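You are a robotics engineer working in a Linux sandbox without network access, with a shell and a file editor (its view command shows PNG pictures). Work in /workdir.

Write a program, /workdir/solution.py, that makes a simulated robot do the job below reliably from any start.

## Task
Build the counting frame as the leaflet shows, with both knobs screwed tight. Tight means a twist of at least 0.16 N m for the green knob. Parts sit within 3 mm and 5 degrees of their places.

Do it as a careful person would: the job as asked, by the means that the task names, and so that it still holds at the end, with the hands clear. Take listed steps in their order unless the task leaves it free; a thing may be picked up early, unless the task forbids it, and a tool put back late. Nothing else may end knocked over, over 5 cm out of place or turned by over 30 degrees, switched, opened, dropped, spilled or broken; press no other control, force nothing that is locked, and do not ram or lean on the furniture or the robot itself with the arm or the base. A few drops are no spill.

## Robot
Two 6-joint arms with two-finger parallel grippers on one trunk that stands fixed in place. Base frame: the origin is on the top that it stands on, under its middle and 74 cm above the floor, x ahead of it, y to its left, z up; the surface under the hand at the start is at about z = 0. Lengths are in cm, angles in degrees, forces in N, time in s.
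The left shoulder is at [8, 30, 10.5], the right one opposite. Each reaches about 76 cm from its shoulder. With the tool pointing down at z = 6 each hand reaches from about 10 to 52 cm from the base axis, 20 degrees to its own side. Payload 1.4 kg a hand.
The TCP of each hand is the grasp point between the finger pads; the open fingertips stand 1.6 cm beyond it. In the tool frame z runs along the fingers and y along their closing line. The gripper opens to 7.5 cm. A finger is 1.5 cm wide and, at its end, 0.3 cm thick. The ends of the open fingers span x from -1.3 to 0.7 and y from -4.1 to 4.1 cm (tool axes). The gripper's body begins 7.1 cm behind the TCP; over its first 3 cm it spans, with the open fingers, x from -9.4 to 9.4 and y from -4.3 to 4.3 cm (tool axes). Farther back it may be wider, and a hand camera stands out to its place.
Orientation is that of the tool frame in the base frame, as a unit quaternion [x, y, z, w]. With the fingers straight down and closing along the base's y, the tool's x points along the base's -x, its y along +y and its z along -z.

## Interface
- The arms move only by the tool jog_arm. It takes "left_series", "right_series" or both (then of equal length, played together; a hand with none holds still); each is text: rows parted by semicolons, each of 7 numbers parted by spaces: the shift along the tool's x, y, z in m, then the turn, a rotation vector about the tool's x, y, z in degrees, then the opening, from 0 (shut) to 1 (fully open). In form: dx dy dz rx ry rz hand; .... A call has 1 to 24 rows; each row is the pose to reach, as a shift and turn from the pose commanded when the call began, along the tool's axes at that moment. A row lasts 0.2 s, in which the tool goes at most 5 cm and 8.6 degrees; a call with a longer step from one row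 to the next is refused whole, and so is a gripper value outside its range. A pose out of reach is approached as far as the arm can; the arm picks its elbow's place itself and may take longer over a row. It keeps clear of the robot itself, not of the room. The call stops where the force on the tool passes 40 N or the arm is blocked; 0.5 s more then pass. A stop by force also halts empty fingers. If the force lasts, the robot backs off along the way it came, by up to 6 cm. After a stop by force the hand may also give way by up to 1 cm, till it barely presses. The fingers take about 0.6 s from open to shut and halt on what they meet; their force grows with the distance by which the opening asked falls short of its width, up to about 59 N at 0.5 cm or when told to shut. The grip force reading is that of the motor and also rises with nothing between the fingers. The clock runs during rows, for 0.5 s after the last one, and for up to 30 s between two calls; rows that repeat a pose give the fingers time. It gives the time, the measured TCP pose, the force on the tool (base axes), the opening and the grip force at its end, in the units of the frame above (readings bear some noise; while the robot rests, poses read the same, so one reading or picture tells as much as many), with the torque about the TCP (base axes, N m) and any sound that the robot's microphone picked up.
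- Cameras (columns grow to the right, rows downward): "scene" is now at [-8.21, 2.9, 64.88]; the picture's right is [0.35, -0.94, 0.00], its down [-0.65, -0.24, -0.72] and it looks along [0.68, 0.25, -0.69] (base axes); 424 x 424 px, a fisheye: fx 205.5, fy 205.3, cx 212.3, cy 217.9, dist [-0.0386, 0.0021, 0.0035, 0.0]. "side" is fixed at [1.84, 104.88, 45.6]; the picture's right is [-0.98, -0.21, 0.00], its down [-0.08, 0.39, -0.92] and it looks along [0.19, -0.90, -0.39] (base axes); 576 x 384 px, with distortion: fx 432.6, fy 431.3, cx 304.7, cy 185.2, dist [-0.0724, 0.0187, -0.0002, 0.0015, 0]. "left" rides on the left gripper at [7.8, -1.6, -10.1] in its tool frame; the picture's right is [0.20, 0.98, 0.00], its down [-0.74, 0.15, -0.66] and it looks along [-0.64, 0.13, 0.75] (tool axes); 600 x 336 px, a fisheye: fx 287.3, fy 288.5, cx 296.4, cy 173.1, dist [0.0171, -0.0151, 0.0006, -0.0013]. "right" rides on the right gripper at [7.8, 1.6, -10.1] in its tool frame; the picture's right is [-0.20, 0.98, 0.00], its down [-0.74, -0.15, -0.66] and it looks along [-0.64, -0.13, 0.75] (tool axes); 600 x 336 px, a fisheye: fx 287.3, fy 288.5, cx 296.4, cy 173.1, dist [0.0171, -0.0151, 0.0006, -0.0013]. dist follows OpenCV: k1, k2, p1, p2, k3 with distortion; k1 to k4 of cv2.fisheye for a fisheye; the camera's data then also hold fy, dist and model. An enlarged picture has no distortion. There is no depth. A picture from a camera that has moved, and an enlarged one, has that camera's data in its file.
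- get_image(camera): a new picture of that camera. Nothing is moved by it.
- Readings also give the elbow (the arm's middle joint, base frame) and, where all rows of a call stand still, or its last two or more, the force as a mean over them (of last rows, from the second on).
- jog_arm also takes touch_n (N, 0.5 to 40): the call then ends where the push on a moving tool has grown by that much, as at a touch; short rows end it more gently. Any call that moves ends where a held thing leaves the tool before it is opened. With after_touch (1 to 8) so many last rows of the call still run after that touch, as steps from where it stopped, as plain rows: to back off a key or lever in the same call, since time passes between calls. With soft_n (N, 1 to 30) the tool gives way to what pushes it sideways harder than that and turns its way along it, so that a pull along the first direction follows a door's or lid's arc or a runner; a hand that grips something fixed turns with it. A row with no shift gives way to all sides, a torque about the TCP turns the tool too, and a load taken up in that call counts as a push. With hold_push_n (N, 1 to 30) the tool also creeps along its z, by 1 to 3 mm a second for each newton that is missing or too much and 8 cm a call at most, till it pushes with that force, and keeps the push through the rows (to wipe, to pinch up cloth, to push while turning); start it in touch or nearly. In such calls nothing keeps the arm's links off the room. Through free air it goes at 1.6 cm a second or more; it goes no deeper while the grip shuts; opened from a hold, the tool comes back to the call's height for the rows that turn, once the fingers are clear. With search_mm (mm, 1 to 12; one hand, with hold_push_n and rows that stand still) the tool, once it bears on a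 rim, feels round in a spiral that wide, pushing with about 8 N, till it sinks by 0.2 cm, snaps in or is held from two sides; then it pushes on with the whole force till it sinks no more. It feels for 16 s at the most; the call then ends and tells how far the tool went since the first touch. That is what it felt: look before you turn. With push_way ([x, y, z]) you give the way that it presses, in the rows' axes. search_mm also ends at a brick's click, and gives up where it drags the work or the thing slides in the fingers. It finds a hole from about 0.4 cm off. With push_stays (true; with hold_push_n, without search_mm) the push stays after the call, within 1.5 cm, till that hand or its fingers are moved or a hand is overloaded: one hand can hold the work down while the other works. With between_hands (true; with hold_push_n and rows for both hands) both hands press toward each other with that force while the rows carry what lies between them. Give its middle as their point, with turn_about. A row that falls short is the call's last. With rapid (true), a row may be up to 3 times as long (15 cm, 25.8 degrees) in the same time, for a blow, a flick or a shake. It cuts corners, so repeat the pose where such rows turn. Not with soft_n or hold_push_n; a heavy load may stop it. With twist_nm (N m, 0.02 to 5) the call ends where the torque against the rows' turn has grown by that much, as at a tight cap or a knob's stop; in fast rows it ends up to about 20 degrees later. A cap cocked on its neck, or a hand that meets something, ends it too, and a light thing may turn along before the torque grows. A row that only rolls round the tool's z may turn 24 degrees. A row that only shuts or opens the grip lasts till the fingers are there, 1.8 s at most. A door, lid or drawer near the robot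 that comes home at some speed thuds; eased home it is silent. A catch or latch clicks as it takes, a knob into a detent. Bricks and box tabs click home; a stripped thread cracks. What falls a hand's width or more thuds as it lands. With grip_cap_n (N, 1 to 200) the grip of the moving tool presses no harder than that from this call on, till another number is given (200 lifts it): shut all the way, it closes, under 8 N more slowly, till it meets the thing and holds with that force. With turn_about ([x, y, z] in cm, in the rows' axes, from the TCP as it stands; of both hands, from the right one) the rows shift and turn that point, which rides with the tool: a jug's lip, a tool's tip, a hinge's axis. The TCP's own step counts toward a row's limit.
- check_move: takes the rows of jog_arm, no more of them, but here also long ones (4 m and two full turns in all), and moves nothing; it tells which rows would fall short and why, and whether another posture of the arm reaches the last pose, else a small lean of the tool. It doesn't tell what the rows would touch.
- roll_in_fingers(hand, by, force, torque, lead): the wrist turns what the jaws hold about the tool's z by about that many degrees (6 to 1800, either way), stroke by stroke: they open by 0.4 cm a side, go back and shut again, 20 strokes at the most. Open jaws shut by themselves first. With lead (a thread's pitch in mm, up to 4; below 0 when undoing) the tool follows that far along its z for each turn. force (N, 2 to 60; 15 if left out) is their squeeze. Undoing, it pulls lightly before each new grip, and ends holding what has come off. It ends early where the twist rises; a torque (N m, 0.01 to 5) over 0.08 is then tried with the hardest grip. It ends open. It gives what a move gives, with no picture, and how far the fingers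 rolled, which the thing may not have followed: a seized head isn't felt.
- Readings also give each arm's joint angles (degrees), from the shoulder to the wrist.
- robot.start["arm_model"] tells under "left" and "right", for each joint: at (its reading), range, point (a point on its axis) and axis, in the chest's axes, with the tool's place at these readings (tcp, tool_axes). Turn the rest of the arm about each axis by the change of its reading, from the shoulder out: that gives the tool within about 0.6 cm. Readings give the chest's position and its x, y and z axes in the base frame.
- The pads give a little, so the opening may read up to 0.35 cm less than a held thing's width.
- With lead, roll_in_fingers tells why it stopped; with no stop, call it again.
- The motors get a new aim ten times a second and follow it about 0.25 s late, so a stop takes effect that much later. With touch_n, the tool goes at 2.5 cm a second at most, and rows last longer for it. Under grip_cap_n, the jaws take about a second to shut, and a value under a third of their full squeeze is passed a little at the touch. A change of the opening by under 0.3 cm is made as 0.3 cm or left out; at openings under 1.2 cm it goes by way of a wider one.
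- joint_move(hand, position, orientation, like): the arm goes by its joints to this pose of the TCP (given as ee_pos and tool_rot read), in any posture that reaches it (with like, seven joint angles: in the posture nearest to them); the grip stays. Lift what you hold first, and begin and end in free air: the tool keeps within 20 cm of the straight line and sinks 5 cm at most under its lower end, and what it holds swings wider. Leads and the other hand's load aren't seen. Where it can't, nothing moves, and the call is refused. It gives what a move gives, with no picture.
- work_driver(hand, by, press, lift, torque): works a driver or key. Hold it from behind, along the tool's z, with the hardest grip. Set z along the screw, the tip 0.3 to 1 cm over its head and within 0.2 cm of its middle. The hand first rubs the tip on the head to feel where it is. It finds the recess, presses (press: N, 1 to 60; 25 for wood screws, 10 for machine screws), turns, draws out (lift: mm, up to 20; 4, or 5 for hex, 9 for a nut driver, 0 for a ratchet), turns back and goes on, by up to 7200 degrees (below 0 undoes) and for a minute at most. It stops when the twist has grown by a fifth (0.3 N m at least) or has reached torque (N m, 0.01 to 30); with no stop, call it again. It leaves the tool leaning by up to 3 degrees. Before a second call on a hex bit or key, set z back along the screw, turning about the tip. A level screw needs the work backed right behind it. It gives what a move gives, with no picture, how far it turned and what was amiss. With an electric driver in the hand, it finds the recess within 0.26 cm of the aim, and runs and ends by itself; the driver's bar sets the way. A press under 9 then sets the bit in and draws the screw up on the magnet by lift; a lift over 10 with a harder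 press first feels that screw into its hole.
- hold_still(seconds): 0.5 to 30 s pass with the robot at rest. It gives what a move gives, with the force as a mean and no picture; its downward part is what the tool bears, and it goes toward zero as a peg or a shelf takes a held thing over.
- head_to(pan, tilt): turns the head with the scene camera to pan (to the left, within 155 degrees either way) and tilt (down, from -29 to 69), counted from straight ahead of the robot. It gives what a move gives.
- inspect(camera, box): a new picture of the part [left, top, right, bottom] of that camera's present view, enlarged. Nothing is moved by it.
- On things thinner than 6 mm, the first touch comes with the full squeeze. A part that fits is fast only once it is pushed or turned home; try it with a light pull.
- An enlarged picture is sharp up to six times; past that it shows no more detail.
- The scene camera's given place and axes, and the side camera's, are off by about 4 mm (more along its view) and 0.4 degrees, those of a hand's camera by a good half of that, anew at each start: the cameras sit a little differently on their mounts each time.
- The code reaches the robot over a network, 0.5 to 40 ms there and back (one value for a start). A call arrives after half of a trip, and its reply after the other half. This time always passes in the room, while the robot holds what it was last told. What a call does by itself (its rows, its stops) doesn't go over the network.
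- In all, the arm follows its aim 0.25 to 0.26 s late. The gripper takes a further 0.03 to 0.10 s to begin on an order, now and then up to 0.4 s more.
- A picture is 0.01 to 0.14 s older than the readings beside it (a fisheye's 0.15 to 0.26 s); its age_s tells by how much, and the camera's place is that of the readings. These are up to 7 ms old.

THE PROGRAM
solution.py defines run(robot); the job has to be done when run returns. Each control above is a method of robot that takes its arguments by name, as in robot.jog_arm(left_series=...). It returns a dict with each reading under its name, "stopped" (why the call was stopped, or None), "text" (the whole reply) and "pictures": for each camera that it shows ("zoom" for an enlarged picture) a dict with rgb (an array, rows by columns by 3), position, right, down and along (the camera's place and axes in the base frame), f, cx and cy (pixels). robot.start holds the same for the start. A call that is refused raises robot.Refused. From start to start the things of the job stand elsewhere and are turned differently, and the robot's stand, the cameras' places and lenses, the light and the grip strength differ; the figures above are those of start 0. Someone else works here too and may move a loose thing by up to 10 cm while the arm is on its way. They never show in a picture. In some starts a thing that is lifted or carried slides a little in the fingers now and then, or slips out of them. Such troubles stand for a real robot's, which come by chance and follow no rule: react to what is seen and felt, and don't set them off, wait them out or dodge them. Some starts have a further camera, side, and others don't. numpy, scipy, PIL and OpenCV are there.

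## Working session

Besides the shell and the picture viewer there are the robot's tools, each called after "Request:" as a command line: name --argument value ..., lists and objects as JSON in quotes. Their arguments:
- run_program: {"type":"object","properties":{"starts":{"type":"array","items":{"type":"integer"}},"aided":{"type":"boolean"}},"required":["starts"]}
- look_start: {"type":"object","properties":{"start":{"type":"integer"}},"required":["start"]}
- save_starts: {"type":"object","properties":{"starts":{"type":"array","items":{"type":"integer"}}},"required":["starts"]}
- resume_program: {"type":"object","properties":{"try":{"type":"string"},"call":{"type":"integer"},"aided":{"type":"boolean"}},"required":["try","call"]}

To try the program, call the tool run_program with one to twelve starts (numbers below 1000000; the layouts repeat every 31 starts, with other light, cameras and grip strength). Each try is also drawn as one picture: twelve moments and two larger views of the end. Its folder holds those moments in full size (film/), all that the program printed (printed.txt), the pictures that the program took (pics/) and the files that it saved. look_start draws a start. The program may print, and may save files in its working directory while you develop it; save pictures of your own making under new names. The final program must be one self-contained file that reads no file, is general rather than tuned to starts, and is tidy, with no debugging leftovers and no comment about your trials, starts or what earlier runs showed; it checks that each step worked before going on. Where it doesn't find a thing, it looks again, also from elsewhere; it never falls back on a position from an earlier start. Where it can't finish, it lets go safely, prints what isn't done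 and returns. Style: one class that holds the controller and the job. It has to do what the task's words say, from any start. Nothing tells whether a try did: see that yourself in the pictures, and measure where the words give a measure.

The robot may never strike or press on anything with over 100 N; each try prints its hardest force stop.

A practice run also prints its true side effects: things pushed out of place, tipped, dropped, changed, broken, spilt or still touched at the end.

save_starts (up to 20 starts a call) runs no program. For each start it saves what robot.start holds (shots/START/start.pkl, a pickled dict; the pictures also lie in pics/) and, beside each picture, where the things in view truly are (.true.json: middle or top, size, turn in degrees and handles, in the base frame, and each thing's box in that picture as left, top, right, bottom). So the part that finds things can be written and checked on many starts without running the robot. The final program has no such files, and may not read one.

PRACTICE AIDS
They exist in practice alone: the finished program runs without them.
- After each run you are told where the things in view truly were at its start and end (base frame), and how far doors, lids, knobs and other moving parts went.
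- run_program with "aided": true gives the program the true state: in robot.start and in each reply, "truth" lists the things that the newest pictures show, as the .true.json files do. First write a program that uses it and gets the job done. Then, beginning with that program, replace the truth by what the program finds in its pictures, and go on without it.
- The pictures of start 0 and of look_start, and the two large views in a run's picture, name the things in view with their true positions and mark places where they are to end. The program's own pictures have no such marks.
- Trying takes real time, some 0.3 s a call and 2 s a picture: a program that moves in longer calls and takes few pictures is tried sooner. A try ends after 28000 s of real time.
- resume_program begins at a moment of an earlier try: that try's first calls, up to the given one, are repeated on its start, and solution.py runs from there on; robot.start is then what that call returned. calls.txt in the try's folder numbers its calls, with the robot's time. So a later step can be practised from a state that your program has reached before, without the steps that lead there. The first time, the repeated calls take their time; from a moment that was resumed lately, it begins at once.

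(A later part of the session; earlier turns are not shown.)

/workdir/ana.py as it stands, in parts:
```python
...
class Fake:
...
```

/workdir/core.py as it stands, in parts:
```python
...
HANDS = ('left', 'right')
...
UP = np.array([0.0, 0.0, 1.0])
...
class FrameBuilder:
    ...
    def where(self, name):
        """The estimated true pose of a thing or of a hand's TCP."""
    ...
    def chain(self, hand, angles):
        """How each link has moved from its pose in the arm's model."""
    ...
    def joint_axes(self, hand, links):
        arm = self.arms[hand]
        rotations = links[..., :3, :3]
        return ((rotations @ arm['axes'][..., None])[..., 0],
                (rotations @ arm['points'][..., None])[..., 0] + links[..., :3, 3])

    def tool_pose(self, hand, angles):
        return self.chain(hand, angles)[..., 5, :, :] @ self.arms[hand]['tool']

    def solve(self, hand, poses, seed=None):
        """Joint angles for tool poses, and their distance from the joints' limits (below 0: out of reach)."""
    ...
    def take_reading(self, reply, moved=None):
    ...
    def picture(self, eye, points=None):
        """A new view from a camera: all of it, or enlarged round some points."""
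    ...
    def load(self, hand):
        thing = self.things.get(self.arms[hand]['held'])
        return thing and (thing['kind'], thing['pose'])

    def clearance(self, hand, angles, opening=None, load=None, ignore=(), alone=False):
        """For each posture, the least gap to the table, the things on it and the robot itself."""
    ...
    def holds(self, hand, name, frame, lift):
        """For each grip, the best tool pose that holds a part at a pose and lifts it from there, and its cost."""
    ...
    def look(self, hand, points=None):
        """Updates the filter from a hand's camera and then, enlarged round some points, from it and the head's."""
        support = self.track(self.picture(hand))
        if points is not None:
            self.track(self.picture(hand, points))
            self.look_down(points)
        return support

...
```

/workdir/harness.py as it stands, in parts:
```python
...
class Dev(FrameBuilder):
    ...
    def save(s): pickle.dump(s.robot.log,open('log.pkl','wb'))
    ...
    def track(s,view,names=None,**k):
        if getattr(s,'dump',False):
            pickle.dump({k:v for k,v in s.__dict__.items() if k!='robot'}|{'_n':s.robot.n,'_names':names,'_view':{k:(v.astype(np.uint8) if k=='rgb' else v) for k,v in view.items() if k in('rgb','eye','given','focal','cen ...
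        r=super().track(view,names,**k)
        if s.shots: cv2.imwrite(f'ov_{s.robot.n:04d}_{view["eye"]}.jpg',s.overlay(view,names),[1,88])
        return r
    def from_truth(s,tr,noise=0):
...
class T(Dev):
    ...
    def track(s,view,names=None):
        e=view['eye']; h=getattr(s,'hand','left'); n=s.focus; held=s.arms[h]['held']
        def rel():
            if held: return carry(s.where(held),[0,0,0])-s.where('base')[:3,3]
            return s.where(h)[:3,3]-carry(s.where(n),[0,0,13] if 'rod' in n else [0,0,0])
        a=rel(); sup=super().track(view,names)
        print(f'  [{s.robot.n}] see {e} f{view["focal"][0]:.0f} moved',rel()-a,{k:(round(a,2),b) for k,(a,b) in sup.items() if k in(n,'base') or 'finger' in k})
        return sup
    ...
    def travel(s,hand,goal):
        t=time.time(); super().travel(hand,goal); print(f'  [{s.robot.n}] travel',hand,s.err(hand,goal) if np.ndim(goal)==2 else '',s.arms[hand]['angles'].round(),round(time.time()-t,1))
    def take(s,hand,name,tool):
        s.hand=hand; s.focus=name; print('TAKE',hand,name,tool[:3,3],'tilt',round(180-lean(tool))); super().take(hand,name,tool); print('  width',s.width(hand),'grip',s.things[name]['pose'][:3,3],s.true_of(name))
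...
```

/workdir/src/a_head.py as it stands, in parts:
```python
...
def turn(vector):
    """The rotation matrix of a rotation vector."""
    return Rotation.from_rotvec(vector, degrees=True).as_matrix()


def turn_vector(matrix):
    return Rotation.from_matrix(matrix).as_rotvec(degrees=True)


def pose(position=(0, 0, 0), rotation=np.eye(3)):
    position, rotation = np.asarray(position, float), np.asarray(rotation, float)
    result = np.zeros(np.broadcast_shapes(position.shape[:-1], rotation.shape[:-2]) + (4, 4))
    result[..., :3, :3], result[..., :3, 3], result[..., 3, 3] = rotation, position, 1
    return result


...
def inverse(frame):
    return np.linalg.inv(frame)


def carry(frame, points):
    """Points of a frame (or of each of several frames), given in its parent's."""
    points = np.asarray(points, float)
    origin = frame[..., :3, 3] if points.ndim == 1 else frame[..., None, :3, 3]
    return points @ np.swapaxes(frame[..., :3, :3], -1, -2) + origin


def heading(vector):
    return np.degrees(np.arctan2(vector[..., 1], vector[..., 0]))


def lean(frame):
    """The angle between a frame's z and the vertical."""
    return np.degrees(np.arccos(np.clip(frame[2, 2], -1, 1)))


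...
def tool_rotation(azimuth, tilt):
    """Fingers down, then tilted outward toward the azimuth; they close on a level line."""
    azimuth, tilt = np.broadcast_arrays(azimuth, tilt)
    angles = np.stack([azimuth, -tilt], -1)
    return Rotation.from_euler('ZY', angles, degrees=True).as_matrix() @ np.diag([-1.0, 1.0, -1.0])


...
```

```bash
cd /workdir; cat > t16.py <<'EOF'
from harness import *
from ana import Fake
from scipy.optimize import least_squares
def data(run,st,h):
    o=pickle.load(open(run+'/fit.pkl','rb')); s0=pickle.load(open(f'shots/{st}/start.pkl','rb')); b=Dev(Fake(s0))
    return b,[(q,bias,C,n) for hh,n,q,bias,C,sc in o if hh==h and sc>0.5]
def P(v): return pose(v[:3],turn(v[3:6]))
def model(b,h,q,p,kind):
    qq=q+p[:6]
    T=b.tool_pose(h,qq)
    if 'w' in kind: T=pose(p[6:9])@T
    if 'r' in kind: S=pose([6,30 if h=='left' else -30,5]); T=S@pose([0,0,0],turn(p[9:12]))@inverse(S)@T
    if 't' in kind: T=T@pose(p[12:15])
    if 's' in kind: T=T@pose([0,0,0],turn(p[15:18]))
    return T
for run,st in (('runs/013_start0',0),('runs/006_start7',7)):
  for h in HANDS:
    b,D=data(run,st,h)
    for kind in ('','w','wr','t','ts','wt','wts','wrts'):
        def res(p,raw=False):
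            out=[]
            for q,bias,C,n in D:
                T=model(b,h,q,p,kind); T1=b.tool_pose(h,q+bias)
                if raw: out.append(np.r_[T1[:3,3]-T[:3,3],turn_vector(T1[:3,:3]@T[:3,:3].T)]); continue
                e=b.solve(h,T,q+bias)[0][0]-(q+bias)
                out.append(np.linalg.solve(np.linalg.cholesky(C+0.25**2*np.eye(6)),e))
            return np.array(out) if raw else np.r_[np.concatenate(out),p/4]
        r=least_squares(res,np.zeros(18),diff_step=None,x_scale=1,loss='soft_l1',jac='2-point',max_nfev=30) if 0 else None
        p=np.zeros(18)
        for it in range(4):
            r0=res(p); J=np.array([(res(p+0.2*e)-r0)/0.2 for e in np.eye(18)]).T
            w=1/(1+(r0/2.5)**2)
            p=p-np.linalg.solve(J.T@(J*w[:,None]),J.T@(w*r0))
        r0=res(p)[:-18]
        print(run[5:],h,len(D),'%-5s'%kind,'chi %.2f'%np.sqrt(np.mean(r0**2)),'rms',np.sqrt((res(p,True)**2).mean(0)),'p',p[:6].round(1),p[6:9].round(1),p[9:12].round(1),p[12:15].round(1),p[15:].round(1))
EOF
python3 t16.py
```

```text
013_start0 left 16       chi 4.98 rms [0.96 0.94 0.54 2.07 1.02 0.82] p [-1.6  0.1  1.5  0.6 -1.7  1.8] [0. 0. 0.] [0. 0. 0.] [0. 0. 0.] [0. 0. 0.]
013_start0 left 16 w     chi 2.15 rms [0.27 0.42 0.37 0.78 1.39 0.83] p [ 0.1 -0.  -0.3  4.5 -1.1  3.6] [ 1.3  0.7 -1.1] [0. 0. 0.] [0. 0. 0.] [0. 0. 0.]
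013_start0 left 16 wr    chi 1.35 rms [0.16 0.42 0.3  0.44 0.97 0.8 ] p [-0.1  0.3 -0.1  4.8 -2.2  3.7] [ 1.8  0.6 -1.3] [ 0.  -1.5  0.2] [0. 0. 0.] [0. 0. 0.]
013_start0 left 16 t     chi 3.89 rms [0.87 0.7  0.4  0.82 1.18 0.82] p [-3.8 -1.1 -4.   9.  -2.6 -0.3] [0. 0. 0.] [0. 0. 0.] [-0.1 -1.3  3.3] [0. 0. 0.]
013_start0 left 16 ts    chi 3.62 rms [0.83 0.65 0.4  0.73 1.18 0.84] p [-3.3 -1.2 -4.   5.9 -3.3  0.2] [0. 0. 0.] [0. 0. 0.] [ 1.5 -0.9  3.1] [-0.7  3.3 -0.1]
013_start0 left 16 wt    chi 1.99 rms [0.25 0.43 0.36 0.68 1.35 0.83] p [-1.3 -0.7 -1.2  6.1 -1.7  2.4] [ 1.2  0.4 -1.6] [0. 0. 0.] [-0.3 -0.6  0.3] [0. 0. 0.]
013_start0 left 16 wts   chi 1.89 rms [0.23 0.42 0.37 0.63 1.3  0.83] p [-1.  -1.1 -1.   4.  -2.8  0.8] [ 1.2  0.4 -1.7] [0. 0. 0.] [ 0.5 -0.3  0.1] [-1.1  2.3 -1.9]
013_start0 left 16 wrts  chi 1.33 rms [0.15 0.43 0.3  0.36 0.95 0.8 ] p [-2.1 -0.5 -0.3  5.2 -3.2  0.8] [ 1.7  0.6 -1.7] [ 0.2 -1.4 -1.1] [-0.2 -0.3 -0. ] [-0.7  0.4 -2.3]
013_start0 right 6       chi 1.80 rms [0.22 0.41 0.47 0.58 1.2  0.18] p [-0.8  1.1 -0.1  2.1 -0.2 -2. ] [0. 0. 0.] [0. 0. 0.] [0. 0. 0.] [0. 0. 0.]
013_start0 right 6 w     chi 1.46 rms [0.12 0.17 0.42 0.53 1.3  0.22] p [ 0.7  0.8 -1.   3.5  0.2 -0.6] [ 0.9 -0.4 -0.7] [0. 0. 0.] [0. 0. 0.] [0. 0. 0.]
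013_start0 right 6 wr    chi 1.09 rms [0.2  0.12 0.21 0.38 1.06 0.13] p [ 0.2  2.1 -0.4  3.5 -1.1 -0.3] [ 1.5 -0.5 -0.9] [ 0.3 -2.3  0.2] [0. 0. 0.] [0. 0. 0.]
013_start0 right 6 t     chi 1.51 rms [0.21 0.33 0.43 0.83 1.24 0.12] p [-5.   2.1 -2.2  3.5 -1.6 -5.9] [0. 0. 0.] [0. 0. 0.] [0.  2.5 0.4] [0. 0. 0.]
013_start0 right 6 ts    chi 1.41 rms [0.19 0.29 0.45 0.86 1.03 0.14] p [-4.8  1.4 -1.6 -0.   2.6 -3. ] [0. 0. 0.] [0. 0. 0.] [1.2 3.6 0.2] [-4.6  2.9 -2.5]
013_start0 right 6 wt    chi 1.25 rms [0.12 0.15 0.4  0.55 1.3  0.13] p [-2.9  1.5 -0.2  2.1 -0.9 -3.9] [ 0.8 -0.8  2.1] [0. 0. 0.] [0.5 2.4 2. ] [0. 0. 0.]
013_start0 right 6 wts   chi 1.09 rms [0.09 0.12 0.45 0.61 1.12 0.12] p [-2.4  0.6 -0.7 -1.9  2.4 -1.6] [ 0.7 -0.8  1. ] [0. 0. 0.] [2.1 3.1 1.2] [-3.9  4.9 -1.8]
013_start0 right 6 wrts  chi 0.65 rms [0.12 0.14 0.11 0.37 0.64 0.21] p [ 0.6 -1.1  2.3  1.8  2.1  0.2] [ 1.9 -0.8  1.1] [-0.3 -2.7  0.7] [0.2 0.6 2.5] [-3.7  1.4  0.7]
006_start7 left 28       chi 2.36 rms [0.31 0.29 0.19 0.44 0.54 0.4 ] p [ 0.5 -1.8  1.5 -1.6 -0.6 -0.7] [0. 0. 0.] [0. 0. 0.] [0. 0. 0.] [0. 0. 0.]
006_start7 left 28 w     chi 1.18 rms [0.1  0.08 0.14 0.46 0.46 0.31] p [ 0.3 -0.3  0.4 -2.1 -0.6 -1.2] [-0.9  0.2 -0.1] [0. 0. 0.] [0. 0. 0.] [0. 0. 0.]
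006_start7 left 28 wr    chi 0.99 rms [0.08 0.06 0.12 0.29 0.33 0.31] p [-0.7 -0.3  0.9 -2.1 -1.3 -1.2] [-0.4  0.2 -0.1] [ 0.2 -0.9 -0.8] [0. 0. 0.] [0. 0. 0.]
006_start7 left 28 t     chi 2.20 rms [0.33 0.28 0.2  0.45 0.52 0.46] p [ 0.4 -1.3  2.2 -2.8 -0.6 -0.7] [0. 0. 0.] [0. 0. 0.] [ 0.2 -0.  -0.5] [0. 0. 0.]
006_start7 left 28 ts    chi 2.17 rms [0.34 0.25 0.19 0.5  0.48 0.47] p [ 0.4 -1.2  2.1 -2.5 -0.7 -0.4] [0. 0. 0.] [0. 0. 0.] [ 0.1  0.  -0.5] [-0.2 -0.4  0.4]
006_start7 left 28 wt    chi 1.12 rms [0.11 0.09 0.13 0.45 0.46 0.31] p [ 0.2 -0.4 -0.1 -1.6 -0.6 -1.2] [-0.9  0.1  0.3] [0. 0. 0.] [0.1 0.  0.7] [0. 0. 0.]
006_start7 left 28 wts   chi 1.09 rms [0.12 0.09 0.13 0.48 0.4  0.34] p [ 0.3 -0.3 -0.1 -1.4 -0.5 -0.7] [-0.9  0.1  0.3] [0. 0. 0.] [0.  0.1 0.7] [ 0.1 -0.3  0.5]
006_start7 left 28 wrts  chi 0.93 rms [0.09 0.07 0.11 0.32 0.26 0.33] p [-0.1 -0.2  0.6 -1.7 -1.  -0.9] [-0.5  0.2  0.1] [ 0.2 -0.9 -0.4] [0.  0.1 0.3] [ 0.2 -0.2  0.2]
006_start7 right 13       chi 2.07 rms [0.27 0.27 0.3  0.47 0.44 0.27] p [ 0.7 -1.5  1.2 -0.7  0.5  2.5] [0. 0. 0.] [0. 0. 0.] [0. 0. 0.] [0. 0. 0.]
006_start7 right 13 w     chi 1.48 rms [0.08 0.11 0.29 0.47 0.39 0.26] p [ 0.1  1.2 -1.3 -0.8  0.3  1.7] [-1.1 -0.6 -0.4] [0. 0. 0.] [0. 0. 0.] [0. 0. 0.]
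006_start7 right 13 wr    chi 1.25 rms [0.08 0.14 0.23 0.27 0.27 0.27] p [-0.1  2.4 -2.6  0.9 -0.3  1.9] [-0.3 -0.4 -1.1] [ 0.6 -1.9  0. ] [0. 0. 0.] [0. 0. 0.]
006_start7 right 13 t     chi 1.45 rms [0.1  0.12 0.34 0.52 0.36 0.26] p [ 1.1 -1.   2.1 -2.3  0.7  2.7] [0. 0. 0.] [0. 0. 0.] [ 0.4  0.3 -0.7] [0. 0. 0.]
006_start7 right 13 ts    chi 1.38 rms [0.12 0.12 0.33 0.4  0.33 0.32] p [ 1.2 -0.9  2.2 -2.2  0.9  1.5] [0. 0. 0.] [0. 0. 0.] [ 0.3  0.4 -0.7] [ 0.  -0.4  1.3]
006_start7 right 13 wt    chi 1.35 rms [0.08 0.13 0.29 0.48 0.36 0.26] p [ 0.1  0.  -0.  -1.1  0.4  1.8] [-0.4  0.4 -1.4] [0. 0. 0.] [ 0.4  0.  -1.5] [0. 0. 0.]
006_start7 right 13 wts   chi 1.25 rms [0.08 0.12 0.28 0.34 0.29 0.33] p [-0.1  0.2 -0.1 -0.9  0.6  0.9] [-0.5  0.4 -1.4] [0. 0. 0.] [ 0.2  0.  -1.4] [-0.  -0.5  0.7]
006_start7 right 13 wrts  chi 1.08 rms [0.07 0.11 0.2  0.27 0.29 0.3 ] p [-0.   0.7 -0.5  0.2 -1.1  1.1] [ 0.9 -0.1 -1.3] [-0.4 -2.5  0. ] [ 0.3  0.3 -0.9] [-0.4 -0.1  1.2]
```

```bash
cd /workdir; python3 -c "
import json
t=json.load(open('shots/0/pics/000_scene.true.json'))
for x in t['things'][:20]: print(x)
print({k:v for k,v in t.items() if k!='things'})
import pickle
s=pickle.load(open('shots/0/start.pkl','rb'))
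print(s['arm_model']['left'])
"; cat runs/013_start0/printed.txt | head -120
```

```text
{'name': 'counting frame base', 'centre': [20.0, -1.2, 9.3], 'size': [23.6, 8.0, 18.6], 'yaw': 74.0, 'tilt': 0, 'foot_top_z': [0.0, 18.6], 'box': [219, 261, 304, 337]}
{'name': 'wooden rod', 'centre': [36.1, 1.7, 8.5], 'size': [1.0, 1.0, 16.0], 'yaw': -99.0, 'tilt': 0, 'foot_top_z': [0.5, 16.5], 'box': [258, 239, 268, 266]}
{'name': 'wooden rod', 'centre': [35.4, -2.8, 8.5], 'size': [1.0, 1.0, 16.0], 'yaw': -99.0, 'tilt': 0, 'foot_top_z': [0.5, 16.5], 'box': [268, 243, 280, 270]}
{'name': 'wooden rod', 'centre': [34.8, -7.2, 8.5], 'size': [1.0, 1.0, 16.0], 'yaw': -99.0, 'tilt': 0, 'foot_top_z': [0.5, 16.5], 'box': [280, 249, 294, 275]}
{'name': 'red wooden bead', 'centre': [24.2, 50.7, 1.8], 'size': [3.2, 3.0, 2.6], 'yaw': -105.0, 'tilt': 0, 'foot_top_z': [0.5, 3.1], 'box': [128, 248, 136, 257]}
{'name': 'red wooden bead', 'centre': [16.4, 46.1, 1.8], 'size': [3.2, 3.0, 2.6], 'yaw': -105.0, 'tilt': 0, 'foot_top_z': [0.5, 3.1], 'box': [125, 267, 134, 276]}
{'name': 'yellow wooden bead', 'centre': [19.7, 58.5, 1.8], 'size': [3.2, 3.0, 2.6], 'yaw': -105.0, 'tilt': 0, 'foot_top_z': [0.5, 3.1], 'box': [108, 250, 115, 258]}
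{'name': 'yellow wooden bead', 'centre': [28.8, 42.9, 1.8], 'size': [3.2, 3.0, 2.6], 'yaw': -105.0, 'tilt': 0, 'foot_top_z': [0.5, 3.1]}
{'name': 'yellow wooden bead', 'centre': [25.9, 56.9, 1.8], 'size': [3.2, 3.0, 2.6], 'yaw': -105.0, 'tilt': 0, 'foot_top_z': [0.5, 3.1], 'box': [119, 241, 126, 249]}
{'name': 'blue wooden bead', 'centre': [18.1, 52.3, 1.8], 'size': [3.2, 3.0, 2.6], 'yaw': -105.0, 'tilt': 0, 'foot_top_z': [0.5, 3.1], 'box': [116, 258, 124, 267]}
{'name': 'blue wooden bead', 'centre': [22.6, 44.5, 1.8], 'size': [3.2, 3.0, 2.6], 'yaw': -105.0, 'tilt': 0, 'foot_top_z': [0.5, 3.1]}
{'name': 'blue wooden bead', 'centre': [32.1, 55.2, 1.8], 'size': [3.2, 3.0, 2.6], 'yaw': -105.0, 'tilt': 0, 'foot_top_z': [0.5, 3.1]}
{'name': 'blue wooden bead', 'centre': [30.4, 49.0, 1.8], 'size': [3.2, 3.0, 2.6], 'yaw': -105.0, 'tilt': 0, 'foot_top_z': [0.5, 3.1]}
{'name': 'top rail', 'centre': [37.8, 20.9, 0.9], 'size': [23.6, 3.2, 1.7], 'yaw': -75.0, 'tilt': 0, 'foot_top_z': [0.0, 1.7], 'box': [181, 244, 241, 257]}
{'name': 'green knob', 'centre': [16.0, 20.3, 1.2], 'size': [2.8, 2.8, 2.4], 'yaw': 100.0, 'tilt': 0, 'foot_top_z': [0.0, 2.4], 'box': [187, 294, 195, 302]}
{'name': 'green knob', 'centre': [37.0, -17.0, 1.2], 'size': [2.8, 2.8, 2.4], 'yaw': 162.0, 'tilt': 0, 'foot_top_z': [0.0, 2.4], 'box': [301, 272, 309, 280]}
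{'time_s': 0.0}
{'at': [0.69, 25.21, 0.0, 76.14, 79.11, 89.24, 1.02], 'range': [[-148.0, 173.0], [-88.0, 118.0], [0.0, 0.0], [2.0, 175.0], [-88.0, 88.0], [2.0, 178.0], [-118.0, 118.0]], 'point': [[6.0, 30.0, -4.09], [8.0, 29.97, 0.0], [8.0, 29.97, 0.0], [19.24, 29.84, 23.89], [44.44, 29.54, 24.95], [48.33, 29.49, 17.52], [44.35, 29.49, 14.02]], 'axis': [[0.0, 0.0, -1.0], [0.012, 0.9999, 0.0], [0.0, 0.0, 0.0], [0.012, 0.9999, 0.0], [0.012, 0.9999, 0.0], [0.9999, -0.012, -0.0081], [0.0083, 0.0131, 0.9999]], 'slides': [False, False, False, False, False, False, False], 'tcp': [39.85, 29.3, 0.96], 'tool_axes': [[-1.0, -0.0057, 0.0083], [-0.0058, 0.9999, -0.0131], [-0.0083, -0.0131, -0.9999]]}
  [1] see left f287 moved [0. 0. 0.] {'left finger-': (0.7, 24), 'left finger+': (0.5, 25)}
  [2] see left f287 moved [-0.47 -0.09  0.14] {}
  [3] see right f287 moved [0. 0. 0.] {'right finger+': (0.86, 25), 'right finger-': (0.81, 25)}
  [4] see right f287 moved [0. 0. 0.] {}
TAKE left rod 1 [35.66  2.14 15.2 ] tilt 26
  [6] travel right  [-105.  -15.   80.   74.   91.   -1.] 2.6
  [7] travel left [ 0.02 -0.21 -0.01] rot [ 0.19 -0.18 -0.3 ] [44. 12. 77. 63. 91. -5.] 1.5
  [8] see left f287 moved [ 0.39  0.8  -0.69] {'base': (0.68, 9), 'rod 1': (0.57, 57)}
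  [10] settle x1 0.20 -> 0.03 [ 0.1   1.17  0.02 -0.06  0.11 -0.18]
  [11] see left f287 moved [-0.24  0.22 -0.2 ] {'rod 1': (0.62, 71)}
  [12] see left f970 moved [-0.06  0.01  0.01] {'rod 1': (0.66, 168)}
  [16] see scene f1208 moved [-0.    0.01 -0.01] {'base': (0.76, 17), 'rod 1': (0.72, 41)}
  [19] settle x2 0.12 -> 0.04 [-0.06  0.97  0.08 -0.04 -0.06 -0.11]
  [20] see left f287 moved [-0.07  0.07 -0.07] {'rod 1': (0.6, 71)}
  [21] see left f935 moved [-0.03  0.    0.  ] {'rod 1': (0.67, 166)}
  [22] see scene f1199 moved [-0.01  0.    0.  ] {'base': (0.72, 26), 'rod 1': (0.71, 42)}
  [23] settle x1 0.17 -> 0.06 [-0.14  1.21 -0.13  0.06 -0.16  0.02]
  [24] see left f287 moved [ 0.01  0.02 -0.02] {'rod 1': (0.61, 71)}
  [25] see left f932 moved [-0.02 -0.   -0.01] {'rod 1': (0.68, 167)}
  [26] see scene f1199 moved [-0.  0.  0.] {'base': (0.71, 26), 'rod 1': (0.71, 43)}
  poised rod 1: true [36.1, 1.7, 8.5] yaw -99.0 tilt 0 | est-true [-0.13 -0.04 -0.02] lean 0.3 |  est-true [-0.03 -0.03 -0.  ] lean 0.0
  [27] nod short 0.19 [-0.06  1.    0.3  -0.26 -0.09 -0.  ] F [-3.3, 3.4, -3.3]
  [29] glide [ 0.06 -0.07  0.28] rot [-0.38 -0.32 -0.14] F [-4.9, 4.1, -4.9]
  [30] see left f287 moved [0.16 0.08 0.02] {'rod 1': (0.68, 49)}
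  width 0.88 grip [ 5.66  0.08 13.38] rod 1: true [36.0, 1.7, 11.7] yaw -99.0 tilt 0 | est-true [ 0.06 -0.2   0.09] lean 1.0
  [31] travel left [-0.24 -0.12  0.11] rot [-0.55  0.3  -0.57] [72.  8. 83. 59. 88. -8.] 2.5
  [32] see left f287 moved [ 0.11  1.23 -0.8 ] {'base': (0.43, 96), 'rod 1': (0.39, 50)}
  [34] settle x1 0.26 -> 0.02 [ 0.12  1.37  0.04 -0.04  0.16  0.13]
  [35] see left f287 moved [-0.2   0.25 -0.21] {'base': (0.43, 93), 'rod 1': (0.39, 50)}
  [36] see left f1190 moved [-0.01  0.06 -0.  ] {'base': (0.41, 191), 'rod 1': (0.49, 192)}
  [40] see scene f1196 moved [-0.13  0.22  0.05] {'base': (0.77, 254), 'rod 1': (0.42, 50)}
  [44] settle x4 0.53 -> 0.01 [-0.12  1.78  0.07 -0.04 -0.22 -0.11]
  [45] see left f287 moved [ 0.05  0.26 -0.22] {'base': (0.45, 94), 'rod 1': (0.4, 50)}
  [46] see left f1203 moved [-0.01  0.01  0.01] {'base': (0.44, 186), 'rod 1': (0.53, 191)}
  [47] see scene f1194 moved [-0.01  0.05  0.01] {'base': (0.78, 254), 'rod 1': (0.46, 49)}
  [50] settle x3 0.20 -> 0.01 [ 0.01  1.88  0.14 -0.12  0.06  0.08]
  [51] see left f287 moved [ 0.02  0.14 -0.12] {'base': (0.45, 93), 'rod 1': (0.39, 50)}
  [52] see left f1199 moved [ 0.    0.01 -0.01] {'base': (0.45, 185), 'rod 1': (0.53, 190)}
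  [53] see scene f1194 moved [-0.    0.01 -0.01] {'base': (0.79, 254), 'rod 1': (0.52, 50)}
  [57] settle x4 0.09 -> 0.05 [-0.05  2.02  0.35 -0.2  -0.16 -0.04]
  [58] see left f287 moved [-0.04  0.23 -0.21] {'base': (0.46, 91), 'rod 1': (0.39, 50)}
  [59] see left f1200 moved [-0.01  0.01  0.  ] {'base': (0.45, 188), 'rod 1': (0.54, 191)}
  [60] see scene f1194 moved [-0.    0.01 -0.01] {'base': (0.8, 255), 'rod 1': (0.49, 50)}
  poised rod 1: true [18.7, -5.9, 11.6] yaw -130.0 tilt 2 | est-true [-0.23 -0.08  0.05] lean 1.8 |  est-true [-0.06 -0.12 -0.  ] lean 0.0
  [61] nod short 0.16 [-0.11  3.22  0.22 -0.52 -0.43 -0.07] F [-1.6, 5.3, -3.2]
  [62] glide [ 0.03 -0.07  0.39] rot [-0.48 -0.25  0.1 ] F [2.6, -6.1, 3.9]
  [64] glide [ 0.09 -0.07  0.2 ] rot [-0.36 -0.4   0.1 ] F [-0.8, -0.9, -2.8]
  [65] see left f287 moved [-0.09  0.3  -0.4 ] {'base': (0.48, 77), 'rod 1': (0.42, 60)}
rod 1: true [18.6, -6.0, 8.7] yaw -130.0 tilt 0 | est-true [-0.1 -0.2  0. ] lean 0.4
== rod: call 65 t=88.2
TAKE left rod 2 [34.88 -2.27 15.19] tilt 26
  [66] travel left [ 0.22 -0.33  0.66] rot [-1.07 -0.94 -0.31] [ 48.  18.  66.  64.  86. -15.] 1.0
  [67] see left f287 moved [-0.1   0.09 -0.02] {'base': (0.53, 31), 'rod 2': (0.74, 50)}
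  [70] settle x2 0.20 -> 0.05 [ 0.09  1.43  0.41 -0.29  0.13 -0.  ]
  [71] see left f287 moved [ 0.05  0.14 -0.08] {'base': (0.69, 15), 'rod 2': (0.67, 67)}
  [72] see left f909 moved [ 0.   -0.04 -0.03] {'rod 2': (0.74, 160)}
  [76] see scene f1208 moved [ 0. -0. -0.] {'base': (0.45, 5), 'rod 2': (0.73, 42)}
  [77] settle x1 0.15 -> 0.05 [ 0.06  1.5  -0.36  0.22  0.12  0.01]
  [78] see left f287 moved [0.09 0.07 0.03] {'base': (0.69, 14), 'rod 2': (0.68, 69)}
  [79] see left f906 moved [-0.01 -0.02 -0.02] {'rod 2': (0.75, 162)}
  [80] see scene f1192 moved [ 0. -0. -0.] {'base': (0.47, 5), 'rod 2': (0.69, 41)}
  poised rod 2: true [35.5, -2.8, 8.5] yaw -99.0 tilt 0 | est-true [-0.25 -0.02 -0.01] lean 0.5 |  est-true [-0.07 -0.12 -0.  ] lean 0.0
  [81] nod short 0.04 [ 0.02  1.34 -0.12  0.14 -0.05  0.01] F [-3.5, 5.6, -2.5]
  [83] glide [0.01 0.03 0.28] rot [-0.27 -0.16 -0.13] F [-5.6, 7.2, -5.0]
  [84] see left f287 moved [ 0.15 -0.07  0.03] {'base': (0.74, 14), 'rod 2': (0.7, 50)}
  width 0.89 grip [ 5.92  0.05 13.56] rod 2: true [35.5, -2.7, 11.7] yaw -99.0 tilt 0 | est-true [-0.13 -0.2   0.14] lean 1.1
  [85] travel left [-0.01 -0.02  0.19] rot [ 0.01 -0.02 -0.34] [68.  0. 90. 60. 94.  2.] 2.0
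  [86] see left f287 moved [ 0.02  0.8  -0.38] {'base': (0.6, 160), 'rod 2': (0.5, 50)}
  [91] settle x4 0.27 -> 0.03 [ 0.07  1.28 -0.12  0.12  0.03  0.  ]
  [92] see left f287 moved [-0.08  0.25 -0.18] {'base': (0.61, 176), 'rod 2': (0.51, 50)}
  [93] see left f1156 moved [ 0.08 -0.03 -0.01] {'base': (0.01, 98), 'rod 2': (0.54, 192)}
  [97] see scene f1194 moved [ 0.01 -0.   -0.03] {'base': (0.74, 276), 'rod 2': (0.48, 51)}
  [99] settle x2 0.15 -> 0.04 [-0.06  1.23  0.22 -0.14 -0.04 -0.15]
  [100] see left f287 moved [-0.01  0.09 -0.05] {'base': (0.62, 170), 'rod 2': (0.51, 50)}
  [101] see left f1155 moved [ 0.01 -0.   -0.  ] {'base': (0.01, 97), 'rod 2': (0.57, 192)}
  [102] see scene f1199 moved [-0.02  0.03  0.  ] {'base': (0.73, 275), 'rod 2': (0.51, 52)}
  poised rod 2: true [20.0, -1.2, 11.2] yaw -100.0 tilt 1 | est-true [-0.18 -0.1  -0.05] lean 1.2 |  est-true [-0.12 -0.12 -0.  ] lean 0.0
  [103] nod short 0.13 [-0.01  2.67  0.06 -0.28 -0.08  0.  ] F [-1.8, 3.0, -1.9]
  [104] glide [-0.   -0.14  0.23] rot [ 0.07 -0.06  0.06] F [1.7, -5.7, 4.1]
  [106] glide [ 0.04 -0.1   0.15] rot [-0.07 -0.03 -0.19] F [1.2, -0.5, -3.7]
  [107] see left f287 moved [ 0.18  0.19 -0.19] {'base': (0.62, 172), 'rod 2': (0.5, 58)}
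rod 2: true [20.0, -1.2, 8.7] yaw -100.0 tilt 0 | est-true [-0.16 -0.13 -0.  ] lean 0.2
== rod: call 107 t=142.6
TAKE right rod 3 [34.1  -7.62 13.75] tilt 20
  [109] travel left  [-102.  -15.   77.   73.   91.   -3.] 3.4
  [111] travel right [-0.18  0.33 -0.01] rot [0.37 0.18 0.61] [38.  8. 84. 67. 88. -7.] 2.9
  [112] see right f287 moved [ 0.18 -0.46 -0.82] {'base': (0.52, 90), 'rod 3': (0.66, 60)}
  [114] settle x1 0.29 -> 0.04 [ 0.04  1.17 -0.3   0.4   0.02 -0.19]
  [115] see right f287 moved [-0.05 -0.09 -0.09] {'base': (0.54, 91), 'rod 3': (0.67, 77)}
  [116] see right f707 moved [-0.01 -0.02 -0.03] {'rod 3': (0.7, 191)}
  [120] see scene f1192 moved [ 0.01  0.   -0.  ] {'rod 3': (0.89, 35)}
  poised rod 3: true [34.8, -7.3, 8.5] yaw -99.0 tilt 0 | est-true [-0.33  0.08 -0.01] lean 0.2 |  est-true [-0.18 -0.09 -0.  ] lean 0.0
  [121] nod short -0.15 [ 0.09  1.36 -0.13  0.07 -0.03 -0.  ] F [-3.5, -2.6, -2.1]
  [123] glide [0.04 0.03 0.28] rot [-0.04  0.03  0.09] F [-3.6, -3.2, -3.4]
  [124] see right f287 moved [-0.01 -0.07 -0.07] {'base': (0.55, 87), 'rod 3': (0.77, 49)}
  width 0.88 grip [ 3.79  0.09 12.43] rod 3: true [34.8, -7.3, 11.7] yaw -99.0 tilt 0 | est-true [-0.32  0.03 -0.01] lean 0.2
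  [125] travel right [-0.17  0.12  0.19] rot [0.41 0.33 0.48] [66. 11. 80. 66. 87. -7.] 1.9
  [126] see right f287 moved [ 0.33 -0.83 -0.53] {'base': (0.58, 64), 'rod 3': (0.27, 30)}
  [129] settle x2 0.31 -> 0.04 [-0.09  1.48  0.17 -0.08 -0.08 -0.1 ]
  [130] see right f287 moved [-0.15 -0.23 -0.25] {'base': (0.55, 57), 'rod 3': (0.29, 49)}
  [131] see right f1378 moved [ 0.06  0.06 -0.07] {'base': (0.44, 175), 'rod 3': (0.39, 146)}
  [135] see scene f1192 moved [-0.05 -0.11  0.12] {'base': (0.76, 223), 'rod 3': (0.44, 44)}
  [136] settle x1 0.25 -> 0.04 [-0.02  1.36 -0.15  0.06 -0.07  0.07]
  [137] see right f287 moved [-0.03 -0.01 -0.03] {'base': (0.56, 59), 'rod 3': (0.27, 32)}
  [138] see right f1380 moved [ 0.04  0.02 -0.02] {'base': (0.51, 176), 'rod 3': (0.32, 88)}
  [139] see scene f1190 moved [-0. -0.  0.] {'base': (0.77, 224), 'rod 3': (0.46, 44)}
  poised rod 3: true [21.4, 3.5, 11.0] yaw -70.0 tilt 1 | est-true [-0.26 -0.02  0.1 ] lean 1.2 |  est-true [-0.22 -0.05 -0.  ] lean 0.0
  [140] nod short 0.27 [-0.06  2.4   0.05 -0.61 -0.39 -0.08] F [-1.8, -2.0, -2.2]
  [141] glide [0.04 0.19 0.44] rot [ 0.64  0.02 -0.14] F [2.5, 5.1, 4.1]
  [143] glide [0.13 0.07 0.08] rot [ 0.25 -0.05  0.1 ] F [-0.4, 0.8, -3.7]
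  [144] see right f287 moved [-0.02 -0.14 -0.29] {'base': (0.6, 94), 'rod 3': (0.32, 47)}
rod 3: true [21.4, 3.6, 8.7] yaw -71.0 tilt 0 | est-true [-0.25 -0.08 -0.  ] lean 0.3
== rod: call 144 t=194.3
TAKE left red 1 [23.9  50.24  2.56] tilt 20
  [146] travel right  [-105.  -16.   79.   74.   90.    1.] 3.6
  [147] travel left [0.27 0.17 0.19] rot [ 0.16 -0.39 -0.23] [-47. -11. 125.  41.  90.  -6.] 1.4
  [148] see left f287 moved [ 0.23 -0.08  0.03] {'red 1': (0.03, 31)}
  [151] settle x2 0.18 -> 0.08 [-0.12  1.53  0.24 -0.07 -0.06  0.04]
  [152] see left f287 moved [0.05 0.05 0.01] {'red 1': (0.04, 38)}
  [153] see left f683 moved [ 0. -0.  0.] {'red 1': (0.02, 92)}
```

```bash
cd /workdir; cat > solution.py <<'EOF'
import sys; sys.path.insert(0,'/workdir')
from harness import *
def tour(d,hand,name,n):
    rng=np.random.default_rng(1); sg=1 if hand=='left' else -1; out=[]; qs=[]
    while len(qs)<n:
        p=np.array([rng.uniform(8,44),sg*rng.uniform(-15,58),rng.uniform(6,26)])
        az=heading(p-d.arms[hand]['points'][0])+rng.uniform(-80,80)
        Tl=pose(p,tool_rotation(az,rng.uniform(0,65)))
        q,m=d.solve(hand,Tl)
        if m[0]>2 and d.clearance(hand,q,load=d.load(hand))[0]>3: qs.append(q[0])
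    qs.sort(key=lambda q:q[0]); qs=qs[::2]+qs[1::2][::-1]
    for q in qs:
        try: d.travel(hand,q)
        except Trouble as e: print(e); continue
        d.take_reading(d.robot.hold_still(seconds=0.5))
        v=d.picture(hand); c=carry(d.where(name),[0,0,8])
        ts=[t for t in d.robot.truth if 'rod' in t['name']]; t=min(ts,key=lambda t:np.linalg.norm(c-t['centre']))
        out.append(dict(q=d.arms[hand]['angles'].copy(),way=d.arms[hand]['way'].copy(),t=t,grip=d.things[name]['pose'].copy(),n=d.robot.n))
        print(t['centre'],t['yaw'],t['tilt'],c-t['centre'])
        pickle.dump(out,open(f'tour_{hand}.pkl','wb'))
def run(robot):
    d=T(robot); d.from_truth(robot.start['truth']); t=time.time()
    for h in HANDS:
        d.track(d.picture(h),[h+' finger+',h+' finger-']); d.look(h)
    try:
        for hand,name in (('left','rod 1'),('right','rod 3')):
            takes,costs=d.holds(hand,name,d.where(name),3)
            d.take(hand,name,takes[costs.argmin()])
            tour(d,hand,name,40)
    finally:
        d.save(); print('time',time.time()-t)
EOF
```

```text
(no output)
```

Request:
run_program --starts '[0]' --aided true

```text
start 0: the program ran to its end; ended at 506 s after 311 calls; force stops 0; side effects: cf rod0 is still touched; cf rod2 is still touched; picture: runs/014_start0/film.png
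truly, at the start (base frame, cm): counting frame base middle [20.0, -1.2, 9.3], turned 74.0 degrees; wooden rod middle [36.1, 1.7, 8.5], turned -99.0 degrees; wooden rod middle [35.4, -2.8, 8.5], turned -99.0 degrees; wooden rod middle [34.8, -7.2, 8.5], turned -99.0 degrees; red wooden bead middle [24.2, 50.7, 1.8], turned -105.0 degrees; red wooden bead middle [16.4, 46.1, 1.8], turned -105.0 degrees; yellow wooden bead middle [19.7, 58.5, 1.8], turned -105.0 degrees; yellow wooden bead middle [28.8, 42.9, 1.8], turned -105.0 degrees; yellow wooden bead middle [25.9, 56.9, 1.8], turned -105.0 degrees; blue wooden bead middle [18.1, 52.3, 1.8], turned -105.0 degrees; blue wooden bead middle [22.6, 44.5, 1.8], turned -105.0 degrees; blue wooden bead middle [32.1, 55.2, 1.8], turned -105.0 degrees; blue wooden bead middle [30.4, 49.0, 1.8], turned -105.0 degrees; top rail middle [37.8, 20.9, 0.9], turned -75.0 degrees; green knob middle [16.0, 20.3, 1.2], turned 100.0 degrees; green knob middle [37.0, -17.0, 1.2], turned 162.0 degrees
truly, at the end (base frame, cm): counting frame base middle [20.0, -1.2, 9.3], turned 74.0 degrees; wooden rod middle [0.2, 58.1, 22.7], turned 51.0 degrees; wooden rod middle [35.5, -2.8, 8.5], turned -99.0 degrees; wooden rod middle [23.9, -55.6, 10.3], turned -139.0 degrees; red wooden bead middle [24.2, 50.7, 1.8], turned -105.0 degrees; red wooden bead middle [16.4, 46.1, 1.8], turned -105.0 degrees; yellow wooden bead middle [19.7, 58.5, 1.8], turned -105.0 degrees; yellow wooden bead middle [28.8, 42.9, 1.8], turned -105.0 degrees; yellow wooden bead middle [25.9, 56.9, 1.8], turned -105.0 degrees; blue wooden bead middle [18.1, 52.3, 1.8], turned -105.0 degrees; blue wooden bead middle [22.6, 44.5, 1.8], turned -105.0 degrees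; blue wooden bead middle [32.1, 55.2, 1.8], turned -105.0 degrees; blue wooden bead middle [30.4, 49.0, 1.8], turned -105.0 degrees; top rail middle [37.8, 20.9, 0.9], turned -75.0 degrees; green knob middle [16.0, 20.3, 1.2], turned 100.0 degrees; green knob middle [37.0, -17.0, 1.2], turned 162.0 degrees
] -23.0 35 [-0.25  0.73  0.85]
  [240] travel right  [ 58.  -5. 101.  28. 133.  28.] 6.7
[40.1, -1.3, 18.1] -128.0 37 [-0.13  0.05  0.84]
  [243] travel right  [ 67.  -2.  79.  73.  80. -18.] 4.5
[17.3, -0.5, 17.2] -56.0 1 [-0.26  0.78  0.81]
  [246] travel right  [ 68. -48. 108.  82. 108.  24.] 4.7
[15.1, -19.5, 16.9] -104.0 13 [-0.04  0.49  0.7 ]
  [250] travel right  [ 71. -17. 115.  19.  68. -11.] 5.3
[13.1, 11.0, 16.6] -43.0 35 [-0.28  0.93  1.58]
  [253] travel right  [ 67. -27. 114.  53. 118.  33.] 3.9
[23.9, -8.0, 13.3] -117.0 18 [-0.03  0.38  0.91]
  [257] travel right  [ 66.  10.  91.  32.  56. -29.] 7.5
[16.8, 16.9, 11.8] -31.0 26 [-0.12  0.91  1.34]
  [260] travel right  [ 51.  14.  72.  57.  82. -11.] 2.7
[32.7, 5.0, 14.2] -79.0 8 [0.12 0.36 0.59]
  [263] travel right  [ 41.  33.  52.  53.  41. -42.] 2.6
[37.0, 15.0, 16.6] -38.0 33 [0.14 0.25 0.65]
  [266] travel right  [ 26. -35. 122.  38.  68. -15.] 4.8
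[30.4, -10.5, 15.5] -87.0 29 [0.1  0.09 0.81]
  [269] travel right  [ 20.   8.  80.  56.  75. -21.] 2.5
[43.8, -12.3, 14.4] -98.0 10 [ 0.06 -0.18  0.16]
  [272] travel right  [ -1. -42. 114.  64. 112.  24.] 4.5
[27.4, -36.0, 16.7] -176.0 20 [-0.5  -0.71  0.51]
  [275] travel right  [ -9. -10.  93.  75. 141.  67.] 3.3
[31.7, -47.5, 18.5] 133.0 26 [-0.72 -0.83  0.4 ]
  [278] travel right  [-23. -13. 100.  49. 110.  21.] 2.6
[37.1, -48.5, 16.6] 165.0 19 [-0.69 -1.02  0.37]
  [281] travel right  [-30. -11.  94.  55.  66. -26.] 3.7
[40.1, -41.4, 18.0] -138.0 19 [-0.39 -0.86  0.13]
  [284] travel right  [-31. -12.  98.  65. 103.  24.] 3.2
[30.4, -46.0, 13.6] 158.0 3 [-0.78 -1.02  0.21]
  [287] travel right  [-37.   3.  92.  42.  66. -25.] 3.1
[45.0, -49.9, 14.2] -145.0 21 [-0.6  -1.05  0.03]
  [290] travel right  [-39. -13. 100.  60. 100.  17.] 3.0
[29.0, -49.7, 13.7] 158.0 5 [-0.93 -1.07  0.26]
  [293] travel right  [-44. -51. 133.  34. 101.   6.] 2.0
[24.9, -51.7, 15.3] 165.0 35 [-1.1  -0.78  0.96]
  [296] travel right  [-46. -29. 125.  34.  58. -25.] 2.7
[35.4, -44.9, 12.9] -146.0 30 [-0.71 -0.88  0.42]
  [299] travel right  [-51.  -4.  93.  59.  86.  -6.] 2.8
[29.2, -55.2, 13.2] 173.0 4 [-0.97 -1.15  0.21]
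  [302] travel right  [-56. -31. 114.  71.  90.  -1.] 2.2
[17.4, -44.4, 11.2] 161.0 3 [-1.19 -0.98  0.42]
  [305] travel right  [-58. -18. 108.  57. 105.  24.] 1.9
[19.6, -55.0, 11.9] 130.0 6 [-1.28 -1.1   0.58]
  [309] travel right  [-83.  -1. 103.  72.  40. -84.] 5.0
[23.9, -55.6, 10.3] -139.0 27 [-1.37 -0.85  0.09]
time 462.18700551986694
```

```bash
cd /workdir; cat > t17.py <<'EOF'
from harness import *
from ana import Fake
def P(v): return pose(v[:3],turn(v[3:6]))
run=sys.argv[1]; st=int(sys.argv[2])
s0=pickle.load(open(f'shots/{st}/start.pkl','rb')); b=Dev(Fake(s0))
for h in HANDS:
    D=pickle.load(open(f'{run}/tour_{h}.pkl','rb')); G=D[0]['grip']
    def gravity(q):
        ax,pt=b.joint_axes(h,b.chain(h,q)); T=b.tool_pose(h,q)
        ms=[(1.0,(pt[1]+pt[2])/2,1),(1.0,(pt[2]+pt[3])/2,2),(0.4,pt[4],3),(0.8,carry(T,[-3,0,-10]),5)]
        return np.array([sum(m*np.cross(c-pt[j],-UP)@ax[j] for m,c,k in ms if k>=j) for j in range(6)])/50
    for x in D: x['g']=gravity(x['q'])
    def model(x,p,kind):
        q=x['q']+p[:6]
        if 'g' in kind: q=q+p[18:24]*x['g']
        if 'b' in kind: q=q+p[24:30]*x['way']*0.2
        if 'k' in kind: q=q+p[30:36]*0.01*(x['q']-b.arms[h]['at'])
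        T=b.tool_pose(h,q)
        if 'w' in kind: T=pose(p[6:9])@T
        if 'r' in kind: S=pose([6,30 if h=='left' else -30,5]); T=S@pose([0,0,0],turn(p[9:12]))@inverse(S)@T
        return T@G@pose([0,0,8])@P(p[12:18]*[.1,.1,.1,.5,.5,.5])
    for kind in ('','w','wr','wg','wb','wk','wgb','wrgb','wrgbk'):
        def res(p):
            out=[]
            for x in D:
                T=model(x,p,kind); out.append(np.r_[(T[:3,3]-x['t']['centre'])/0.1,(lean(T)-x['t']['tilt'])/0.5])
            return np.r_[np.concatenate(out),p/3]
        p=np.zeros(36)
        for it in range(5):
            r0=res(p); J=np.array([(res(p+0.05*e)-r0)/0.05 for e in np.eye(36)]).T
            w=1/(1+(r0/4)**2)
            p=p-np.linalg.solve(J.T@(J*w[:,None]),J.T@(w*r0))
        r0=res(p)[:-36].reshape(-1,4)*[.1,.1,.1,.5]
        q0=b.arms[h]['at']; T1=model(dict(q=q0,g=gravity(q0),way=np.zeros(6)),np.r_[p[:12],np.zeros(6),p[18:]],kind)@inverse(G@pose([0,0,8]))
        print(h[0],len(D),'%-5s'%kind,'rms',np.sqrt((r0**2).mean(0)),'j',p[:6].round(1),'w',p[6:9].round(1),'r',p[9:12].round(1),'g',p[18:24].round(1),'b',(p[24:30]*.2).round(2),'k',p[30:].round(1),'at start',T1[:3,3]-b.tool_pose(h,q0)[:3,3])
EOF
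python3 t17.py runs/014_start0 0
```

```text
l 40       rms [0.53 1.04 0.37 0.76] j [-0.6  0.6 -0.1  2.4 -2.8  1. ] w [0. 0. 0.] r [0. 0. 0.] g [0. 0. 0. 0. 0. 0.] b [0. 0. 0. 0. 0. 0.] k [0. 0. 0. 0. 0. 0.] at start [-0.94 -0.51 -0.05]
l 40 w     rms [0.1  0.12 0.24 0.67] j [-0.6  0.  -0.3  4.3 -2.8  1.8] w [ 1.4  0.7 -0.7] r [0. 0. 0.] g [0. 0. 0. 0. 0. 0.] b [0. 0. 0. 0. 0. 0.] k [0. 0. 0. 0. 0. 0.] at start [-0.28  0.12 -0.13]
l 40 wr    rms [0.1  0.12 0.08 0.46] j [-0.2  1.2 -0.4  4.6 -2.6  2.2] w [ 1.7  0.6 -0.9] r [-0.2 -1.6  0.3] g [0. 0. 0. 0. 0. 0.] b [0. 0. 0. 0. 0. 0.] k [0. 0. 0. 0. 0. 0.] at start [-0.23  0.06  0.1 ]
l 40 wg    rms [0.08 0.13 0.23 0.67] j [-0.6 -0.  -1.7  4.4 -2.7  1.9] w [ 1.4  0.7 -0.8] r [0. 0. 0.] g [ 0.  -0.   1.   1.2  0.2  0. ] b [0. 0. 0. 0. 0. 0.] k [0. 0. 0. 0. 0. 0.] at start [-0.12  0.11 -0.05]
l 40 wb    rms [0.08 0.07 0.21 0.68] j [-0.7  0.2 -0.6  4.5 -2.8  1.7] w [ 1.4  0.7 -0.7] r [0. 0. 0.] g [0. 0. 0. 0. 0. 0.] b [-0.19 -0.12  0.05 -0.05 -0.1  -0.13] k [0. 0. 0. 0. 0. 0.] at start [-0.26  0.13 -0.14]
l 40 wk    rms [0.09 0.12 0.23 0.67] j [-0.7  0.  -1.2  4.8 -2.7  1.8] w [ 1.4  0.7 -0.9] r [0. 0. 0.] g [0. 0. 0. 0. 0. 0.] b [0. 0. 0. 0. 0. 0.] k [ 0.1 -0.4 -0.2 -1.  -0.1 -0.7] at start [-0.11  0.12  0.01]
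l 40 wgb   rms [0.07 0.07 0.21 0.68] j [-0.7 -0.1 -1.4  4.3 -2.8  1.9] w [ 1.4  0.7 -0.7] r [0. 0. 0.] g [ 0.   0.1  0.8  1.  -0.6 -0. ] b [-0.19 -0.13  0.04 -0.03 -0.13 -0.2 ] k [0. 0. 0. 0. 0. 0.] at start [-0.14  0.13 -0.1 ]
l 40 wrgb  rms [0.07 0.07 0.06 0.4 ] j [-0.3  0.5 -1.7  4.4 -2.6  2.6] w [ 1.7  0.6 -1. ] r [-0.2 -1.7  0.3] g [ 0.   0.3  1.3  0.5 -0.4  0. ] b [-0.21 -0.11 -0.01 -0.01 -0.11 -0.2 ] k [0. 0. 0. 0. 0. 0.] at start [-0.1   0.06  0.13]
l 40 wrgbk rms [0.07 0.07 0.06 0.4 ] j [-0.3  0.8 -2.1  4.4 -2.6  2.6] w [ 1.7  0.6 -1. ] r [-0.2 -1.7  0.3] g [ 0.   0.1  1.6  0.4 -0.2  0. ] b [-0.2  -0.1  -0.01 -0.01 -0.11 -0.2 ] k [ 0.1  0.3 -0.2 -0.2  0.1 -0.6] at start [-0.03  0.07  0.15]
r 40       rms [0.54 0.62 0.36 0.98] j [-0.4  0.8  1.8 -0.3 -1.9 -0.4] w [0. 0. 0.] r [0. 0. 0.] g [0. 0. 0. 0. 0. 0.] b [0. 0. 0. 0. 0. 0.] k [0. 0. 0. 0. 0. 0.] at start [-0.6   0.3  -1.08]
r 40 w     rms [0.09 0.1  0.32 0.92] j [-0.2  0.1  0.5  2.5 -1.5 -0.8] w [ 1.1 -0.1 -0.2] r [0. 0. 0.] g [0. 0. 0. 0. 0. 0.] b [0. 0. 0. 0. 0. 0.] k [0. 0. 0. 0. 0. 0.] at start [-0.15  0.11 -0.18]
r 40 wr    rms [0.09 0.1  0.04 0.34] j [-0.1  1.2  0.6  2.5 -1.4 -0.6] w [ 1.3 -0.2 -0.2] r [-0.3 -1.6 -0.1] g [0. 0. 0. 0. 0. 0.] b [0. 0. 0. 0. 0. 0.] k [0. 0. 0. 0. 0. 0.] at start [-0.12  0.1   0.12]
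r 40 wg    rms [0.09 0.1  0.31 0.91] j [-0.2 -0.2  0.5  2.3 -1.5 -0.8] w [ 1.1 -0.1 -0.1] r [0. 0. 0.] g [ 0.   0.2  0.1  1.   2.3 -0. ] b [0. 0. 0. 0. 0. 0.] k [0. 0. 0. 0. 0. 0.] at start [-0.11  0.1  -0.16]
r 40 wb    rms [0.07 0.05 0.32 0.92] j [-0.2  0.2  0.4  2.6 -1.5 -0.8] w [ 1.1 -0.1 -0.2] r [0. 0. 0.] g [0. 0. 0. 0. 0. 0.] b [-0.17 -0.02  0.   -0.01 -0.04  0.26] k [0. 0. 0. 0. 0. 0.] at start [-0.18  0.11 -0.21]
r 40 wk    rms [0.09 0.1  0.3  0.91] j [-0.3  0.2  0.1  3.3 -1.5 -0.8] w [ 1.2 -0.1 -0.2] r [0. 0. 0.] g [0. 0. 0. 0. 0. 0.] b [0. 0. 0. 0. 0. 0.] k [ 0.3  0.5  0.1 -1.  -1.6  1. ] at start [-0.2   0.08  0.06]
r 40 wgb   rms [0.07 0.05 0.31 0.91] j [-0.2 -0.2  0.8  2.3 -1.5 -0.9] w [ 1.1 -0.1 -0.1] r [0. 0. 0.] g [ 0.   0.3 -0.1  0.4  2.1 -0. ] b [-0.17 -0.06  0.   -0.01 -0.03  0.31] k [0. 0. 0. 0. 0. 0.] at start [-0.19  0.1  -0.25]
r 40 wrgb  rms [0.05 0.04 0.04 0.31] j [-0.1  1.  -0.5  2.8 -1.4 -0.8] w [ 1.3 -0.2 -0.4] r [-0.3 -1.7 -0.1] g [ 0.   0.1  1.  -0.7  0.  -0. ] b [-0.18 -0.03 -0.02 -0.02 -0.05  0.11] k [0. 0. 0. 0. 0. 0.] at start [-0.12  0.08  0.11]
r 40 wrgbk rms [0.05 0.04 0.04 0.3 ] j [-0.1  0.4 -0.   2.8 -1.4 -0.8] w [ 1.4 -0.2 -0.4] r [-0.3 -1.7 -0.1] g [ 0.   0.5  0.5 -0.7 -0.6 -0. ] b [-0.18 -0.03 -0.03 -0.02 -0.04  0.13] k [ 0.1 -0.8  0.1 -0.2 -0.3  0.2] at start [-0.13  0.08  0.14]
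```

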